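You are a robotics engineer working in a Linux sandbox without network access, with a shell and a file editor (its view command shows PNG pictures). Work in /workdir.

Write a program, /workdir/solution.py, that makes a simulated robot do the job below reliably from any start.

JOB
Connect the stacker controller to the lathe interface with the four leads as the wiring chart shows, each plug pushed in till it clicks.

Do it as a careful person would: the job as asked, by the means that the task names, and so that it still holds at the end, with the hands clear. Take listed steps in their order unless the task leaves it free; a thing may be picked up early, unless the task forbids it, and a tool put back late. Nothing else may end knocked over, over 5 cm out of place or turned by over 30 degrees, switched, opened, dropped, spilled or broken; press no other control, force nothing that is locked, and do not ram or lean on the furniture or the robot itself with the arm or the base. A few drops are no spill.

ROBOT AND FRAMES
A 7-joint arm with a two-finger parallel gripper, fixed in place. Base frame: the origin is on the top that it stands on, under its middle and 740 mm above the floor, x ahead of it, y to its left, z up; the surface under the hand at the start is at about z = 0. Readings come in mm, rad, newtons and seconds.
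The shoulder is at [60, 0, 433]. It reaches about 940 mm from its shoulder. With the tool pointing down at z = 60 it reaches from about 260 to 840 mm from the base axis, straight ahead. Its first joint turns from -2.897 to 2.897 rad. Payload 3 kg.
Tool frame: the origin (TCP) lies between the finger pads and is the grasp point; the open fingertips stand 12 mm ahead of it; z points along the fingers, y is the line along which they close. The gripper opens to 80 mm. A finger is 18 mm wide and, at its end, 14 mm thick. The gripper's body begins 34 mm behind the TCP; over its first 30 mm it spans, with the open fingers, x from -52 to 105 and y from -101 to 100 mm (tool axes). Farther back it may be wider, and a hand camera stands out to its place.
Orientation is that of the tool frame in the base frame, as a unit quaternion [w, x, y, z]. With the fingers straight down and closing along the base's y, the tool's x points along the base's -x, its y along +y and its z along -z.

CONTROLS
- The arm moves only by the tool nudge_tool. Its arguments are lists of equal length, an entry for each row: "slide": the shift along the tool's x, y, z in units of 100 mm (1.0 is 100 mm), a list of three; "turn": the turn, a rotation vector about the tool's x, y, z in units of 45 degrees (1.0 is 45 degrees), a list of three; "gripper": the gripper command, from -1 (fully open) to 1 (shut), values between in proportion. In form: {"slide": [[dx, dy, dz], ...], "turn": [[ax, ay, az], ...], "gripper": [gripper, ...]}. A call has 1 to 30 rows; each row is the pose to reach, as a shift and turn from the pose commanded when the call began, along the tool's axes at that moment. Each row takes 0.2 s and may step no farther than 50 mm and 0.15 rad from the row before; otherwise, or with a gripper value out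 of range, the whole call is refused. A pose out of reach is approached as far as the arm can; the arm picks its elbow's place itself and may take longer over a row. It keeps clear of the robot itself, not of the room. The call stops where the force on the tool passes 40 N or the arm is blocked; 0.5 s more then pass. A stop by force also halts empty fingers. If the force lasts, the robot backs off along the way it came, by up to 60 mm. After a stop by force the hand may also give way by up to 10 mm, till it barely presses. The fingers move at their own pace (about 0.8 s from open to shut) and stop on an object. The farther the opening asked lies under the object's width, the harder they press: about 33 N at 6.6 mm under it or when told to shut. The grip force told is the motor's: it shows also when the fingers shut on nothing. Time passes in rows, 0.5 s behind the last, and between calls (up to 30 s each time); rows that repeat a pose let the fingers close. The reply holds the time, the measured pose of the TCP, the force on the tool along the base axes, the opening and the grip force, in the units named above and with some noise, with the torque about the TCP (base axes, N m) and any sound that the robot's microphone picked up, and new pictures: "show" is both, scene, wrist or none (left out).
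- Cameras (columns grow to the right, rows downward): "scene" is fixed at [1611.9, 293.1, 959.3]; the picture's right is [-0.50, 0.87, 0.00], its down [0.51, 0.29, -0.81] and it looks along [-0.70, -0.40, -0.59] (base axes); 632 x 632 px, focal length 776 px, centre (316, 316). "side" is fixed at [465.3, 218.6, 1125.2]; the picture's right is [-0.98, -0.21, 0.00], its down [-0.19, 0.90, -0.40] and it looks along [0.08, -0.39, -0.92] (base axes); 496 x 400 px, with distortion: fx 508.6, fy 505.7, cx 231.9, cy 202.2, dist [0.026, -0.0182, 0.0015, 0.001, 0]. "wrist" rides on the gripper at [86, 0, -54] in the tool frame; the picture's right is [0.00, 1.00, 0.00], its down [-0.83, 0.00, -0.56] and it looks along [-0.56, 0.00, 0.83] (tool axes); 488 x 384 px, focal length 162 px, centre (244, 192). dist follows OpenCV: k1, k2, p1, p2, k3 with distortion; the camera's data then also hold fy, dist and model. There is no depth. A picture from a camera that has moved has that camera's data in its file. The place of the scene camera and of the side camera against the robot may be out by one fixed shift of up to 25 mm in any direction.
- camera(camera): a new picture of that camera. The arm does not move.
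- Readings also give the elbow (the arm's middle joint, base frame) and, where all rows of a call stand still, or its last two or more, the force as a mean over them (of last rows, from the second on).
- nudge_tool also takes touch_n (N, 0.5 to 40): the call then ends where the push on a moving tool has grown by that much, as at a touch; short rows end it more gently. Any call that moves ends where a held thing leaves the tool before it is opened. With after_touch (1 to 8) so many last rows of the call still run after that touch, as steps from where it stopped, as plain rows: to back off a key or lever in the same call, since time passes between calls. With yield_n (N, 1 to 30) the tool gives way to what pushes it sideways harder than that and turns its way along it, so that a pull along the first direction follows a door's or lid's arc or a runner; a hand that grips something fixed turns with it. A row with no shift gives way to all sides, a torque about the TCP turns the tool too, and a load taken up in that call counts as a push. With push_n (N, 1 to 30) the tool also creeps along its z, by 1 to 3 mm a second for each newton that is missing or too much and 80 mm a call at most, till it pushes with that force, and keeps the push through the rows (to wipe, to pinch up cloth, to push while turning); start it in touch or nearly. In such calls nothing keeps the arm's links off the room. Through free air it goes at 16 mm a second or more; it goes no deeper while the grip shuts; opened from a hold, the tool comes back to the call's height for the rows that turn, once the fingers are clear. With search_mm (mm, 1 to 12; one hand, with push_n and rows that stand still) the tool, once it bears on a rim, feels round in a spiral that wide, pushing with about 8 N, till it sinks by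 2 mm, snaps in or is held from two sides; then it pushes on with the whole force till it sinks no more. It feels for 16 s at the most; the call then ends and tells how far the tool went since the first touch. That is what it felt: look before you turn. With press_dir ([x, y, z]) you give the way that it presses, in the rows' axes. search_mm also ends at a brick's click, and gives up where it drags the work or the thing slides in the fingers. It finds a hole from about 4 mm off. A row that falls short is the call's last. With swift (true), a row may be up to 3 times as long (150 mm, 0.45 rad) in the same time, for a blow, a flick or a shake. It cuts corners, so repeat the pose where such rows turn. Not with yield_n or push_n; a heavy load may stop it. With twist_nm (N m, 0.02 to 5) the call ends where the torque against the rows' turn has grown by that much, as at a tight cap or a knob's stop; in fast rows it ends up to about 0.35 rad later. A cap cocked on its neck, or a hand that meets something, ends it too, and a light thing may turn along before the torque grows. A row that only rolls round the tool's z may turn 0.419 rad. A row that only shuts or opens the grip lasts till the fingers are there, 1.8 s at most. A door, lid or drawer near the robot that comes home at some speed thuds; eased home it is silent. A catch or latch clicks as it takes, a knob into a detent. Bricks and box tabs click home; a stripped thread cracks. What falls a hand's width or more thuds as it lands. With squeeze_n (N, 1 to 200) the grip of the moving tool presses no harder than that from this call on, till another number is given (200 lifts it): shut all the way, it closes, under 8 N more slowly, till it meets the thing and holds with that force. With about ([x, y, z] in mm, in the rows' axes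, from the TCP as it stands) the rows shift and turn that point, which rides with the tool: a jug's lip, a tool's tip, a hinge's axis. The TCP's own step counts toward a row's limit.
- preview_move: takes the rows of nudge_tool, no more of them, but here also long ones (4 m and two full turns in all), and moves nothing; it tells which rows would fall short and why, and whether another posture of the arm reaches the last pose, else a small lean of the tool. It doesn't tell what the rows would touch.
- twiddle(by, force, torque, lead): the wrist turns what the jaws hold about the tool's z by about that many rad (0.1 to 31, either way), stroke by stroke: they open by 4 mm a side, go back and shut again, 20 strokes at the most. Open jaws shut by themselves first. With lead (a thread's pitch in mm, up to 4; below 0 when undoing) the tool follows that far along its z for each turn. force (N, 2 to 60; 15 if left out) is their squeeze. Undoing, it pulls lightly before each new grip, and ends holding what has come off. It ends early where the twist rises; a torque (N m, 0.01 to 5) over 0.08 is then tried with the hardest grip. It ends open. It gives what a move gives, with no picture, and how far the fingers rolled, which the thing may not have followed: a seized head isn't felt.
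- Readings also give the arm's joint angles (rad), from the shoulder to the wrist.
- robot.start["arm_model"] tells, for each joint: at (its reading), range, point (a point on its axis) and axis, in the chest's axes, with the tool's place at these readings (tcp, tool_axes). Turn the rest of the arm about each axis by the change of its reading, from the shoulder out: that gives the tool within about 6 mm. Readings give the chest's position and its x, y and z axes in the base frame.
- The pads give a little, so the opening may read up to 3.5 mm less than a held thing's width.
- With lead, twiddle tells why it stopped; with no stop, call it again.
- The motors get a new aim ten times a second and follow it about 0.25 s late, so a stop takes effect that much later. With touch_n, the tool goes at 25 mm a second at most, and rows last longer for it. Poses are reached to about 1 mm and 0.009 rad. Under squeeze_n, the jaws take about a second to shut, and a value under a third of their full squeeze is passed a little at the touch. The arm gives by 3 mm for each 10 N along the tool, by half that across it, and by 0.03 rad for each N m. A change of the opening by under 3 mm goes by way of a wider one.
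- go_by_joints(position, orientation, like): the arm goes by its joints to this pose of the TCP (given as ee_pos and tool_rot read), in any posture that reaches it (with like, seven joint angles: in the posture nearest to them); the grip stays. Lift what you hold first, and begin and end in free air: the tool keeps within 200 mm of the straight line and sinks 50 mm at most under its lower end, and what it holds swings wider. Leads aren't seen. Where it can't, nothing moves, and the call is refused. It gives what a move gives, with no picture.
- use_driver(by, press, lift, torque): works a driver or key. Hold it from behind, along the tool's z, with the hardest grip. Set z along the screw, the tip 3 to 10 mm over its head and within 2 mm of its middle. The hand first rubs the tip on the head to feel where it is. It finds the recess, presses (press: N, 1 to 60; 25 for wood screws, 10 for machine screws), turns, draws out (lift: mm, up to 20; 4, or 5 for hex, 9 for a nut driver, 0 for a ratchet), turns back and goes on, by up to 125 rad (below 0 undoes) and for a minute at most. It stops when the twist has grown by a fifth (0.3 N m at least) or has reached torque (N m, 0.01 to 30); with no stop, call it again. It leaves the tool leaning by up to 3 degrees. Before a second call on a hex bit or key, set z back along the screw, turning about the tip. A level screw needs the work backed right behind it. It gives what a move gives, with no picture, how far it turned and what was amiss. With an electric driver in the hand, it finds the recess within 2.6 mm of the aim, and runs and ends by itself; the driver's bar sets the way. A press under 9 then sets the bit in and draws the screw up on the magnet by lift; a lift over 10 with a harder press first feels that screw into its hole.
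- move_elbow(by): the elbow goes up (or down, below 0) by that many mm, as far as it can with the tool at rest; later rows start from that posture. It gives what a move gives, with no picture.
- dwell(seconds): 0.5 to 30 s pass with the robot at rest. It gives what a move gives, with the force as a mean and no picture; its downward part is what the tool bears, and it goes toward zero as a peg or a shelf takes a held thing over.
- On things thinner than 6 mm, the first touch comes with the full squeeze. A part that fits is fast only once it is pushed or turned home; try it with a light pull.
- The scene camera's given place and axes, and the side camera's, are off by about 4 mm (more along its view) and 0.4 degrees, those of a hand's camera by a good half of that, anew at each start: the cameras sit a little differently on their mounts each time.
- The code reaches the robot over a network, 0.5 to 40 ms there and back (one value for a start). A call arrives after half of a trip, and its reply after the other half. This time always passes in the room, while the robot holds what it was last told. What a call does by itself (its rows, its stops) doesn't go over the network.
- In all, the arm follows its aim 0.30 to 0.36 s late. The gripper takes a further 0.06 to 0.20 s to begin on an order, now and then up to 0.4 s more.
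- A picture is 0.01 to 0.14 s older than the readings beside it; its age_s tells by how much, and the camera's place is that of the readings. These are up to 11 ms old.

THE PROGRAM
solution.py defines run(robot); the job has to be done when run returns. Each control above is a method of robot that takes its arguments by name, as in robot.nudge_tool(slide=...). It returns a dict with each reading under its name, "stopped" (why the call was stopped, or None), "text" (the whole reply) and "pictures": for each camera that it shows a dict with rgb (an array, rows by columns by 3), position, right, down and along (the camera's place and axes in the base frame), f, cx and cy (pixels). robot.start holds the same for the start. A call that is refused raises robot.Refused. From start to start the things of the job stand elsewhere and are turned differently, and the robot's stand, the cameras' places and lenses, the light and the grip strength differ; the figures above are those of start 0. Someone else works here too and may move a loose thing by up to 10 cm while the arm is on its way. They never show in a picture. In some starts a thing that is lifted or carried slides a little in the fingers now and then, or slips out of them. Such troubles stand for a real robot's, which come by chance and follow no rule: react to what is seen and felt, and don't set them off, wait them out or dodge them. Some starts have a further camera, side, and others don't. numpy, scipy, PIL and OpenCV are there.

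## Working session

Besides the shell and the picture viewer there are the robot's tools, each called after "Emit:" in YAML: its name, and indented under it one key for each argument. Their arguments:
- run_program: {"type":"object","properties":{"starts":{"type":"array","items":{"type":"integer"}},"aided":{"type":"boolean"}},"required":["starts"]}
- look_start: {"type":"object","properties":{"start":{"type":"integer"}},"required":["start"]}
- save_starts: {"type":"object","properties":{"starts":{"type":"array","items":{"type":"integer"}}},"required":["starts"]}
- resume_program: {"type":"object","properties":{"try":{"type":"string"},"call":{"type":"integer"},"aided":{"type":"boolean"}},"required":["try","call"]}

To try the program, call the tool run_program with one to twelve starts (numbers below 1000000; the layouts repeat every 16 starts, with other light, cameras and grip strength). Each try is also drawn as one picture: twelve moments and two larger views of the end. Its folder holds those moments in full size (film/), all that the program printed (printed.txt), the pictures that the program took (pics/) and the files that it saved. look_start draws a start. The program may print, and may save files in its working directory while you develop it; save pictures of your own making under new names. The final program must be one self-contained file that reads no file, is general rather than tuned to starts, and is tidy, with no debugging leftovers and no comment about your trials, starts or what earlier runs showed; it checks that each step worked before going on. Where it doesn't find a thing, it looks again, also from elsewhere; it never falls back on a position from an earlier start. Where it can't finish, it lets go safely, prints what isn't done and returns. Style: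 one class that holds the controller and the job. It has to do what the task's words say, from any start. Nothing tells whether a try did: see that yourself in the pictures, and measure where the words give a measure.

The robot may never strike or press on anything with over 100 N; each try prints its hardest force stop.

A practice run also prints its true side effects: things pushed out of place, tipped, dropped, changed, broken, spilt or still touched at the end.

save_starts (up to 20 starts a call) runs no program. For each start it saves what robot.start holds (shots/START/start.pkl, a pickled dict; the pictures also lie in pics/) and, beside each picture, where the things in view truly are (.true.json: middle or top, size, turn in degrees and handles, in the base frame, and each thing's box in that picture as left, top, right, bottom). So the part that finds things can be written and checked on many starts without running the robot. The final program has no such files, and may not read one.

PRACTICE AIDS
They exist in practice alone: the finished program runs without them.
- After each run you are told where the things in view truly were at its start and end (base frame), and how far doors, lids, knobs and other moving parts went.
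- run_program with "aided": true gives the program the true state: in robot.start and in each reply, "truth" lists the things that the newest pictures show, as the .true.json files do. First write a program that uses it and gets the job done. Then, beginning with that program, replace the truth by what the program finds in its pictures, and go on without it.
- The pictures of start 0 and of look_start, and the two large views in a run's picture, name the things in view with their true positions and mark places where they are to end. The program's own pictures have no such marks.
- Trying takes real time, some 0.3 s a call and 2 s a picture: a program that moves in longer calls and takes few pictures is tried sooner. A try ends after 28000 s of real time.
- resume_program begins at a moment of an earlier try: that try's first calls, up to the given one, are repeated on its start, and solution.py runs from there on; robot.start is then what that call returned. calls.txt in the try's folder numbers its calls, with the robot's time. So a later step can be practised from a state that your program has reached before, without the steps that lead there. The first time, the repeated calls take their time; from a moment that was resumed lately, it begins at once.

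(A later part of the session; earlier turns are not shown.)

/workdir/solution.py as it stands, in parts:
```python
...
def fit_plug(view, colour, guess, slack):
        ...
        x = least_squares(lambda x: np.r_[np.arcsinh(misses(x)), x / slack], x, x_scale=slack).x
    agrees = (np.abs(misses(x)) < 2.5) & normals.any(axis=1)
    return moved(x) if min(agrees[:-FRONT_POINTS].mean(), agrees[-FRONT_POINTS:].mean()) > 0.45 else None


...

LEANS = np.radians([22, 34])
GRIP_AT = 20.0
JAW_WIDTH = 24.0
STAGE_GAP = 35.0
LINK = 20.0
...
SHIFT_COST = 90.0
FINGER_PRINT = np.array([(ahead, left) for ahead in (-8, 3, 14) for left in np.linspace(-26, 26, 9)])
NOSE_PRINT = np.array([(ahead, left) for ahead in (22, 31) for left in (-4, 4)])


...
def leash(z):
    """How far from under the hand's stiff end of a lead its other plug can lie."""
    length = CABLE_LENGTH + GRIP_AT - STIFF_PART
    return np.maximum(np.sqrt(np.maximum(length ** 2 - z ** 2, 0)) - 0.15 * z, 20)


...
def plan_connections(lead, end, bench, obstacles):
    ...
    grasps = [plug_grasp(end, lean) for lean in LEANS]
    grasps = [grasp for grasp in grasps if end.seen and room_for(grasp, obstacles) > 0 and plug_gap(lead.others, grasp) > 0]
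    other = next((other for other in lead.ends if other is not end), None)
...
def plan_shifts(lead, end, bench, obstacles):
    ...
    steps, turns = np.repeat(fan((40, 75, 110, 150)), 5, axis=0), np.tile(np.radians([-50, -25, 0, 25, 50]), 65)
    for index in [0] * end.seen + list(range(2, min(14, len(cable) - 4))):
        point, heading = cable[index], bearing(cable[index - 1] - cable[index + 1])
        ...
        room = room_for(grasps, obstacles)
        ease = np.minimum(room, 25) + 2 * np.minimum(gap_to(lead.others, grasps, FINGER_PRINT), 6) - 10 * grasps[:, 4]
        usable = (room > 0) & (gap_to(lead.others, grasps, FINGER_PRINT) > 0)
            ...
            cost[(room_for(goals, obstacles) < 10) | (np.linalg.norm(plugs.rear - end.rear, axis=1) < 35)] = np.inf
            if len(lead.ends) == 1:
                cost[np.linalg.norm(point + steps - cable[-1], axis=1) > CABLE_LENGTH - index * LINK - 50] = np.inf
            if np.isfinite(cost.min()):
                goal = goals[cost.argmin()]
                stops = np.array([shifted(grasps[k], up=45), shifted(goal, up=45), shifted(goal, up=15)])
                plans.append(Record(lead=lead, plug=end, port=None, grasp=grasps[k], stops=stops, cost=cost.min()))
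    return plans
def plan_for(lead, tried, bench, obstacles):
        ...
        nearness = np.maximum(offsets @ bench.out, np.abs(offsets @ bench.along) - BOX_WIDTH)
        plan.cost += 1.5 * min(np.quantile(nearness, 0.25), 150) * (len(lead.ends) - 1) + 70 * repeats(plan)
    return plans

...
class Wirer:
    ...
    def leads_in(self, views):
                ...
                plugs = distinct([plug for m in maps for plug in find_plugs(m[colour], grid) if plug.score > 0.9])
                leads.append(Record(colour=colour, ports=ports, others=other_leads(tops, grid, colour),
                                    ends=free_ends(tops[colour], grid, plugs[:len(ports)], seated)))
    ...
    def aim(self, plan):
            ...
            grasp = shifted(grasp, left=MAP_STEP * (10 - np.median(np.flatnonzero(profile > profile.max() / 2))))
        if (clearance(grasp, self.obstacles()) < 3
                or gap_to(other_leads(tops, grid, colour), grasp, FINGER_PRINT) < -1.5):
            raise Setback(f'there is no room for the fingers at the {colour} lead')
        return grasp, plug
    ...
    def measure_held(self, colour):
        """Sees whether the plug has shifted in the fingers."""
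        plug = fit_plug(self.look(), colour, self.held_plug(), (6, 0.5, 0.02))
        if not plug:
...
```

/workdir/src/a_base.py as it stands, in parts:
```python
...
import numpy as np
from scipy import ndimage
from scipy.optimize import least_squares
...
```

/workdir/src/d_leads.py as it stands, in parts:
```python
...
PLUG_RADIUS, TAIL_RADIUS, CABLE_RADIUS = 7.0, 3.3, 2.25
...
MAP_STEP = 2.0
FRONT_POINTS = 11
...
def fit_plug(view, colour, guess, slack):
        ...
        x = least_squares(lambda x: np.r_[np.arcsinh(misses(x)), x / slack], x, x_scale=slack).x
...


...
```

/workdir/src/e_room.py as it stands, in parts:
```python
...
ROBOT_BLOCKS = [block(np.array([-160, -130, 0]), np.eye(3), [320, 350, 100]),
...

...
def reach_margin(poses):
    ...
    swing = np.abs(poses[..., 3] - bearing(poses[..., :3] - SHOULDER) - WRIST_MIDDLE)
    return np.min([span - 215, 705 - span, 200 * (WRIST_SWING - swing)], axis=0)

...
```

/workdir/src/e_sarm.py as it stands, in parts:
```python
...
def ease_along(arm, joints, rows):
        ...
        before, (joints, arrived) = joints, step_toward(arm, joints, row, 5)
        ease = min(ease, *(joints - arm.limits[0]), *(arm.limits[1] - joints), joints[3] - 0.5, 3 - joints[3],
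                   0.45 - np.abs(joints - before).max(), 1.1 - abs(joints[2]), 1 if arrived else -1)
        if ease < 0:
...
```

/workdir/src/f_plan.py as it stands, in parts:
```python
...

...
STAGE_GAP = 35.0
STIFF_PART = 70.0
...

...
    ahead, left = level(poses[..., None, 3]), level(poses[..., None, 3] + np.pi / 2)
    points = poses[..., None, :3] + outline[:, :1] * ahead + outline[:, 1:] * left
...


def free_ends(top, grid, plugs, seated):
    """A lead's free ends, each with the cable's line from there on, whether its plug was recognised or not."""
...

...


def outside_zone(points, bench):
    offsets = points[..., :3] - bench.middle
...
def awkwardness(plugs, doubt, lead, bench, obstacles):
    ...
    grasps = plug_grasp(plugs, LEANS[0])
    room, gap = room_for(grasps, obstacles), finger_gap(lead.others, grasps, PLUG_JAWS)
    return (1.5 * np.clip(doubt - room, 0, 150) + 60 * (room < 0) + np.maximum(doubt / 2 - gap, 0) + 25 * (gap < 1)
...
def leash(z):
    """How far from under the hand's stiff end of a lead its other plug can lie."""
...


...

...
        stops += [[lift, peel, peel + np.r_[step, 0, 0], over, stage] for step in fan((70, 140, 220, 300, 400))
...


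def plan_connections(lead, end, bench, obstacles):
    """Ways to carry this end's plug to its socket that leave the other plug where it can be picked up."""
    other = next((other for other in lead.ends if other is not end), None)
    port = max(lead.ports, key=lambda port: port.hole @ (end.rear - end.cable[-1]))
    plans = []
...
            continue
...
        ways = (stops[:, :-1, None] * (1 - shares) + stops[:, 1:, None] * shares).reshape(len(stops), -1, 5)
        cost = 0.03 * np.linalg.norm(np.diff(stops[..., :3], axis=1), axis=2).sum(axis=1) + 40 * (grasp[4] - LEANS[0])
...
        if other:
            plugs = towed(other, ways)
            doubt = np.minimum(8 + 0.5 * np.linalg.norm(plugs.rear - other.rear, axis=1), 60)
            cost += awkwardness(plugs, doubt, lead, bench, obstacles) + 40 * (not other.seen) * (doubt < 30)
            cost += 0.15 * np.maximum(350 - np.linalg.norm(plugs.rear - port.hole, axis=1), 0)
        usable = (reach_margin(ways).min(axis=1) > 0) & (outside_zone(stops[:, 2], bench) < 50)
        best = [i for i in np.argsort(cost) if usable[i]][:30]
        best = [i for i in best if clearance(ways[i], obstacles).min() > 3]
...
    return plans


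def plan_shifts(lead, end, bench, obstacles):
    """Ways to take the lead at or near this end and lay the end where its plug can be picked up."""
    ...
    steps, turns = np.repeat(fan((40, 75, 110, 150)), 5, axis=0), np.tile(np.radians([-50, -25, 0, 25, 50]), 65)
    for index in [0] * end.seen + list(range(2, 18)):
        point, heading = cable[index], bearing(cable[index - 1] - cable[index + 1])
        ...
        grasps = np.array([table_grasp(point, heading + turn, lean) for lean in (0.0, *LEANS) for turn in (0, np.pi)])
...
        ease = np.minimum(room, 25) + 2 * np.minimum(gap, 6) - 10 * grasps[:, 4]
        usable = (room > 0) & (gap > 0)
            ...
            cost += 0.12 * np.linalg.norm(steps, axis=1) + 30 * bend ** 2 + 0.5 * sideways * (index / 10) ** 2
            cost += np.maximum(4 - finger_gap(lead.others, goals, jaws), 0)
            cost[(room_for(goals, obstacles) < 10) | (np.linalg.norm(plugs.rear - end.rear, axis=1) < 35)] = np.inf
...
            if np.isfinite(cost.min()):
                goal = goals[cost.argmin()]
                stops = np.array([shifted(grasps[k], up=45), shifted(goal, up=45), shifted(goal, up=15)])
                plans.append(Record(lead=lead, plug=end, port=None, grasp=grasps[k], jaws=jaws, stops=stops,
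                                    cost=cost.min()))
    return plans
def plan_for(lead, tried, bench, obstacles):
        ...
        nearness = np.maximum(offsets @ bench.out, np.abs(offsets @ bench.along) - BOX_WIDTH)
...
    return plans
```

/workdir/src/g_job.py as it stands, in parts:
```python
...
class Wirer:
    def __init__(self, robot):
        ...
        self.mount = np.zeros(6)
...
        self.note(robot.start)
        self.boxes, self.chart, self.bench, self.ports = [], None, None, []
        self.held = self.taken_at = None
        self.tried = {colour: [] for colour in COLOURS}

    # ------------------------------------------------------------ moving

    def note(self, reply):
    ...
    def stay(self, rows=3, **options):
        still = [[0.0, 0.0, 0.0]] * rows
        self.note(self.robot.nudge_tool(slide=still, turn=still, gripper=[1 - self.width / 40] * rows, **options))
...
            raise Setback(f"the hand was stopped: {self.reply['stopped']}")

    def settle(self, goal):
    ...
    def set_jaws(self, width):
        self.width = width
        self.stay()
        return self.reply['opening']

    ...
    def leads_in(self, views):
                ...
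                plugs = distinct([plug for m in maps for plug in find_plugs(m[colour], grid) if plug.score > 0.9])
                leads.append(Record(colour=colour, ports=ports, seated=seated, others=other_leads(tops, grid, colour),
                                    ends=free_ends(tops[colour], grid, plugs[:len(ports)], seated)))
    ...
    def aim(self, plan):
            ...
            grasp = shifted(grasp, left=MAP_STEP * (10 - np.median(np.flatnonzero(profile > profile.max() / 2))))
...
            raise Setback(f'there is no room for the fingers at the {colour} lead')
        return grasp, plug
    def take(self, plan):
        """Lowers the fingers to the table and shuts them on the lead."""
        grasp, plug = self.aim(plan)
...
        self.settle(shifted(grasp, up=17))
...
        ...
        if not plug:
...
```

View /workdir/tmp/m.png

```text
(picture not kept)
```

```bash
cd /workdir && python3 - <<'E'
def edit(p,pairs=(),spans=()):
    s=open(p).read()
    for a,b in pairs:
        assert a in s,(p,a)
        s=s.replace(a,b)
    for a,b,new in spans:
        i=s.index(a); j=s.index(b,i) if b else len(s)
        s=s[:i]+new+s[j:]
    open(p,'w').write(s)
open('tmp/edit.py','w').write('''def edit(p,pairs=(),spans=()):
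    p='/workdir/'+p; s=open(p).read()
    for a,b in pairs:
        assert a in s,(p,a)
        s=s.replace(a,b)
    for a,b,new in spans:
        i=s.index(a); j=s.index(b,i) if b else len(s)
        s=s[:i]+new+s[j:]
    open(p,'w').write(s)
''')
edit('src/a_base.py',[("from scipy import ndimage, sparse","from scipy import ndimage")])
edit('src/d_leads.py',[("CABLE_LENGTH = 520.0\n","CABLE_LENGTH, LINK = 520.0, 20.0\n"),
 ("""    agrees = (np.abs(misses(x)) < 2.5) & normals.any(axis=1)
    return moved(x) if min(agrees[:-FRONT_POINTS].mean(), agrees[-FRONT_POINTS:].mean()) > 0.45 else None
""","""    off = np.where(normals.any(axis=1), np.abs(misses(x)), np.inf)
    return moved(x) if np.median(off[-FRONT_POINTS:]) < 2.5 and np.quantile(off[:-FRONT_POINTS], 0.35) < 5 else None
""")],
 [("def trace_cable",None,'''def trace_cable(top, grid, starts, headings, length):
    """The smooth line of this length that follows a colour's map best, from one of these starts."""
    image = np.minimum(cv2.GaussianBlur(top, (0, 0), 1) / 0.4, 1)
    frame = np.array([grid[1, 0] - grid[0, 0], grid[0, 1] - grid[0, 0]]).T / MAP_STEP ** 2
    lines, scores, turns = starts[:, None], np.zeros(len(starts)), np.radians(np.arange(-40, 41, 4))
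    for _ in range(int(length / LINK)):
        headings = (headings[:, None] + turns).ravel()
        lines = np.repeat(lines, len(turns), axis=0)
        probes = lines[:, -1] + np.linspace(LINK / 4, LINK, 4)[:, None, None] * level(headings)
        seen = ndimage.map_coordinates(image, np.moveaxis((probes - grid[0, 0]) @ frame, -1, 0), order=1)
        scores = (scores[:, None] - 0.7 * turns ** 2).ravel() + seen.mean(axis=0)
        order = np.argsort(-scores)
        cells = np.c_[probes[-1, order, :2] / 3, headings[order] / 0.2].round()
        kept = order[np.sort(np.unique(cells, axis=0, return_index=True)[1])[:250]]
        lines, scores, headings = np.hstack([lines, probes[-1][:, None]])[kept], scores[kept], headings[kept]
    return lines[0]
''')])
edit('src/e_room.py',[("""                block(np.array([-110, -90, 0]), np.eye(3), [250, 180, 520])]""","""                block(np.array([-110, -90, 0]), np.eye(3), [250, 180, 520]),
                block(np.array([-45, 130, 0]), np.eye(3), [90, 90, 1100])]"""),("span - 205","span - 215")])
edit('src/e_sarm.py',[("joints[3] - 0.5,\n","joints[3] - 0.5, 3 - joints[3],\n")])
edit('src/f_plan.py',[("LEANS = np.radians([22, 34])\nGRIP_AT = 20.0\nJAW_WIDTH = 24.0\n","LEANS = np.radians([25, 35])\nGRIP_AT = 19.0\nPLUG_JAWS, CABLE_JAWS = 22.0, 14.0\n"),("LINK = 20.0\n",""),
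 ("""FINGER_PRINT = np.array([(ahead, left) for ahead in (-8, 3, 14) for left in np.linspace(-26, 26, 9)])
NOSE_PRINT = np.array([(ahead, left) for ahead in (22, 31) for left in (-4, 4)])
""",""),
 ("plug_gap(lead.others, grasps)","finger_gap(lead.others, grasps, PLUG_JAWS)"),("plug_gap(lead.others, grasp)","finger_gap(lead.others, grasp, PLUG_JAWS)"),
 ("""    length = CABLE_LENGTH + GRIP_AT - STIFF_PART
    return np.maximum(np.sqrt(np.maximum(length ** 2 - z ** 2, 0)) - 0.15 * z, 20)
""","""    return np.sqrt(np.maximum((CABLE_LENGTH + 2 * GRIP_AT - STIFF_PART) ** 2 - z ** 2, 1))
"""),
 ("gap_to(lead.others, grasps, FINGER_PRINT)","gap"),
 ("        room = room_for(grasps, obstacles)\n        ease","        jaws = CABLE_JAWS if index else PLUG_JAWS\n        room, gap = room_for(grasps, obstacles), finger_gap(lead.others, grasps, jaws)\n        ease"),
 ("gap_to(lead.others, goals, FINGER_PRINT)","finger_gap(lead.others, goals, jaws)"),
 ("range(2, min(14, len(cable) - 4))","range(2, 18)"),
 ("""            if len(lead.ends) == 1:
                cost[np.linalg.norm(point + steps - cable[-1], axis=1) > CABLE_LENGTH - index * LINK - 50] = np.inf
""","""            for port in lead.seated:
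                cost[np.linalg.norm(point + steps - port.hole, axis=1) > CABLE_LENGTH - index * LINK - 10] = np.inf
"""),
 ("port=None, grasp=grasps[k], stops=stops, cost=cost.min()))","port=None, grasp=grasps[k], jaws=jaws, stops=stops,\n                                    cost=cost.min()))"),
 ("        plan.cost += 1.5 * min(np.quantile(nearness, 0.25), 150) * (len(lead.ends) - 1) + 70 * repeats(plan)\n",
  "        plan.cost += 1.5 * min(np.quantile(nearness, 0.25), 150) * (not lead.seated) + 70 * repeats(plan)\n        plan.cost += 0 if plan.port else 20 * sum(not old.port for old in tried)\n"),
 ],[("def gap_to(","def outside_zone",'''def finger_gap(others, poses, jaws):
    """How far fingers this wide apart, and a plug's nose before them, stay from the points of other leads."""
    outline = [(ahead, left) for ahead in (-9, 2, 13) for left in np.linspace(-jaws / 2 - 14, jaws / 2 + 14, 9)]
    outline = np.array(outline + [(ahead, left) for ahead in (20, 28) for left in (-3, 3)] * (jaws == PLUG_JAWS))
    ahead, left = level(poses[..., None, 3]), level(poses[..., None, 3] + np.pi / 2)
    points = poses[..., None, :3] + outline[:, :1] * ahead + outline[:, 1:] * left
    return others.query(points[..., :2], distance_upper_bound=60)[0].min(axis=-1).clip(max=60) - 2.5


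def free_ends(top, grid, plugs, seated):
    """A lead's free ends, each with the cable's line from there on, whether its plug was recognised or not."""
    def unseen(cable):
        return Record(rear=cable[0], axis=unit(cable[0] - cable[1]), cable=cable, seen=False)

    ends = [Record(rear=plug.rear, axis=plug.axis, seen=True,
                   cable=trace_cable(top, grid, plug.rear[None], bearing(-plug.axis[None]), CABLE_LENGTH))
            for plug in plugs]
    if seated and not ends:
        starts = at_height(seated[0].hole, PLUG_RADIUS) + 90 * level(seated[0].facing) + fan((8, 16, 24, 32))
        ends = [unseen(trace_cable(top, grid, starts, np.full(len(starts), seated[0].facing), CABLE_LENGTH - 40)[::-1])]
    if not ends and top.max() > 0.3:
        thickest = grid.reshape(-1, 3)[cv2.GaussianBlur(top, (0, 0), 2).argmax()]
        ends = [unseen(trace_cable(top, grid, np.tile(thickest, (6, 1)), np.arange(6.0), CABLE_LENGTH))]
    return ends + [unseen(ends[0].cable[::-1])] if len(ends) == 1 and not seated else ends


'''),("def plan_connections","def plan_shifts",'''def carrying_stops(grasp, stage, other, obstacles):
    """Choices of stops from a grasp to before a socket: low ones, and high ones that tow the other plug."""
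    outward = np.r_[level(bearing((grasp + stage)[:3] / 2 - SHOULDER)), 0, 0]
    overs = [shifted(stage, ahead, up, left) for ahead, up, left in ((-25, 60, 0), (0, 45, 0), (0, 45, 60), (0, 45, -60))]
    lift, over = shifted(grasp, up=45), max(overs, key=lambda over: min(room_for(over, obstacles), 10))
    stops = [[lift, *(raised(lift + share * (over - lift) + bow * outward, z) for share in (0.2, 0.65)), over, stage]
             for z in (110, 180) for bow in (0, 60, 130)]
    for z in (260, 360, 440) if other else ():
        peel = raised(grasp + np.r_[0.8 * (leash(0) - leash(z)) * unit(other.rear - at_height(grasp, PLUG_RADIUS)), 0, 0], z)
        stops += [[lift, peel, peel + np.r_[step, 0, 0], over, stage] for step in fan((70, 140, 220, 300, 400))
                  if level(bearing(other.rear - peel[:3] - step)) @ other.axis > 0]
    return np.array(stops)


def plan_connections(lead, end, bench, obstacles):
    """Ways to carry this end's plug to its socket that leave the other plug where it can be picked up."""
    other = next((other for other in lead.ends if other is not end), None)
    port = max(lead.ports, key=lambda port: port.hole @ (end.rear - end.cable[-1]))
    plans = []
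    for grasp in (plug_grasp(end, lean) for lean in LEANS):
        room, gap = room_for(grasp, obstacles), finger_gap(lead.others, grasp, PLUG_JAWS)
        if not end.seen or min(room, gap) < 0:
            continue
        stops, shares = carrying_stops(grasp, stage_pose(port, grasp[4]), other, obstacles), np.linspace(0, 1, 9)[1:, None]
        ways = (stops[:, :-1, None] * (1 - shares) + stops[:, 1:, None] * shares).reshape(len(stops), -1, 5)
        cost = 0.03 * np.linalg.norm(np.diff(stops[..., :3], axis=1), axis=2).sum(axis=1) + 40 * (grasp[4] - LEANS[0])
        cost += max(15 - room, 0) + 2 * max(6 - gap, 0)
        if other:
            plugs = towed(other, ways)
            doubt = np.minimum(8 + 0.5 * np.linalg.norm(plugs.rear - other.rear, axis=1), 60)
            cost += awkwardness(plugs, doubt, lead, bench, obstacles) + 40 * (not other.seen) * (doubt < 30)
            cost += 0.15 * np.maximum(350 - np.linalg.norm(plugs.rear - port.hole, axis=1), 0)
        usable = (reach_margin(ways).min(axis=1) > 0) & (outside_zone(stops[:, 2], bench) < 50)
        best = [i for i in np.argsort(cost) if usable[i]][:30]
        best = [i for i in best if clearance(ways[i], obstacles).min() > 3]
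        plans += [Record(lead=lead, plug=end, port=port, grasp=grasp, jaws=PLUG_JAWS, stops=stops[i], cost=cost[i])
                  for i in best[:4] + best[6:15:4]]
    return plans


''')])
edit('src/g_job.py',[("self.width = JAW_WIDTH\n        self.note","self.width = PLUG_JAWS\n        self.note"),
 ("gripper=[1 - self.width / 40] * rows, **options))\n","gripper=[1 - self.width / 40] * rows, **options))\n        if self.reply['stopped'] and not options:\n            raise Setback(f\"the hand was stopped: {self.reply['stopped']}\")\n"),
 ("Record(colour=colour, ports=ports, others","Record(colour=colour, ports=ports, seated=seated, others"),
 ("""        if (clearance(grasp, self.obstacles()) < 3
                or gap_to(other_leads(tops, grid, colour), grasp, FINGER_PRINT) < -1.5):
""","""        if clearance(grasp, self.obstacles()) < 3 or finger_gap(other_leads(tops, grid, colour), grasp, plan.jaws) < -1.5:
"""),
 ("""        grasp, plug = self.aim(plan)
""","""        grasp, plug = self.aim(plan)
        self.width = plan.jaws
"""),
 ("""        self.move(grasp, step=3, hold=1, touch_n=3)
        if self.pose[2] > grasp[2] + 2:
            raise Setback('the fingers landed on something')
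""","""        touched = self.move(grasp, step=3, hold=1, touch_n=3)
        if self.pose[2] > grasp[2] + 2:
            raise Setback('the fingers landed on something')
        if touched or self.pose[2] < grasp[2] - 0.4:
            self.move(shifted(self.pose, up=0.8), hold=1)
"""),
 ("(6, 0.5, 0.02))","(6, 0.05, 0.002))"),
 ("        self.held = self.taken_at = None\n        self.set_jaws(JAW_WIDTH)\n        self.move(raised(self.pose, min(self.pose[2] + 40, 95)))\n",
  "        self.held = self.taken_at = None\n        self.set_jaws(max(self.width, self.reply['opening'] + 9))\n        self.move(raised(self.pose, min(self.pose[2] + 40, 95)))\n        self.width = PLUG_JAWS\n"),
 ("self.set_jaws(JAW_WIDTH)","self.set_jaws(PLUG_JAWS)"),
 ("        self.stay()\n        if self.taken_at is not None and self.reply['opening'] < 0.8:","        if self.taken_at is not None and self.reply['opening'] < 0.8:"),
 ])
E
grep -n "JAW_WIDTH\|FINGER_PRINT\|resample\|plug_gap" src/*.py; sed -i 's/plug_gap(l.others,g)/finger_gap(l.others,g,PLUG_JAWS)/' tmp/why.py
cat > tmp/t_trace.py <<'E'
import sys; A=sys.argv[1:]; __name__='x'
exec(open('/workdir/tmp/why.py').read())
ims=[]; COL=dict(zip(COLOURS,((255,120,120),(255,255,0),(0,255,0),(120,200,255))))
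for a in A:
    run,k=a.split(':'); w,V=state(run,int(k)); b=w.bench; n=np.cross(UP,b.along); step=2.1
    grid=plane_grid(b.middle+230*b.out+5*UP-20*b.along,b.along,-n,980,540,step)
    px=lambda q:(int(((np.r_[q[:2],0]-grid[0,0])@b.along)/step),int(((np.r_[q[:2],0]-grid[0,0])@-n)/step))
    d=[np.linalg.norm(grid-v.place,axis=2) for v in V]; im=np.where((d[0]<d[1])[...,None],sample(V[0],V[0].rgb,grid),sample(V[1],V[1].rgb,grid)).copy()
    t=time.time(); ls=w.leads_in(V); t1=time.time(); out=[]
    for l in ls:
        for e in l.ends:
            for q in e.cable: cv2.circle(im,px(q),1,COL[l.colour],-1)
            cv2.circle(im,px(e.rear+62*e.axis),3,COL[l.colour] if e.seen else (255,0,255),-1)
        for p in sorted(plan_for(l,[],b,w.obstacles()),key=lambda p:p.cost)[:8]:
            above=shifted(p.grasp,up=40)
            if best_posture(w.arm,through(above,[above,p.grasp,*p.stops],40)) is not None:
                cv2.polylines(im,[np.array([px(q) for q in [p.grasp,*p.stops]])],False,(255,255,255),1); cv2.circle(im,px(p.grasp),5,(255,255,255),1); out.append(l.colour[0]+('C' if p.port else 'S')+'%.0f'%p.cost); break
    cv2.putText(im,a[9:]+' '+' '.join(out),(3,12),0,.45,(255,255,0),1); ims.append(im); print(a,'%.1f %.1f'%(t1-t,time.time()-t1),end='; ')
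save(grid_of(ims,3))
E
python3 tmp/t_trace.py 014_start1:10 014_start1:4 014_start5:9 014_start9:11 014_start9:4 014_start9:5 014_start0:14 014_start0:3 014_start5:0
```

```text
014_start1:10 1.3 2.2; 014_start1:4 1.4 1.3; 014_start5:9 1.0 1.4; 014_start9:11 1.2 0.8; 014_start9:4 1.5 1.7; 014_start9:5 2.0 2.2; 014_start0:14 1.3 2.7; 014_start0:3 1.7 2.5; 014_start5:0 1.7 1.7; 
```

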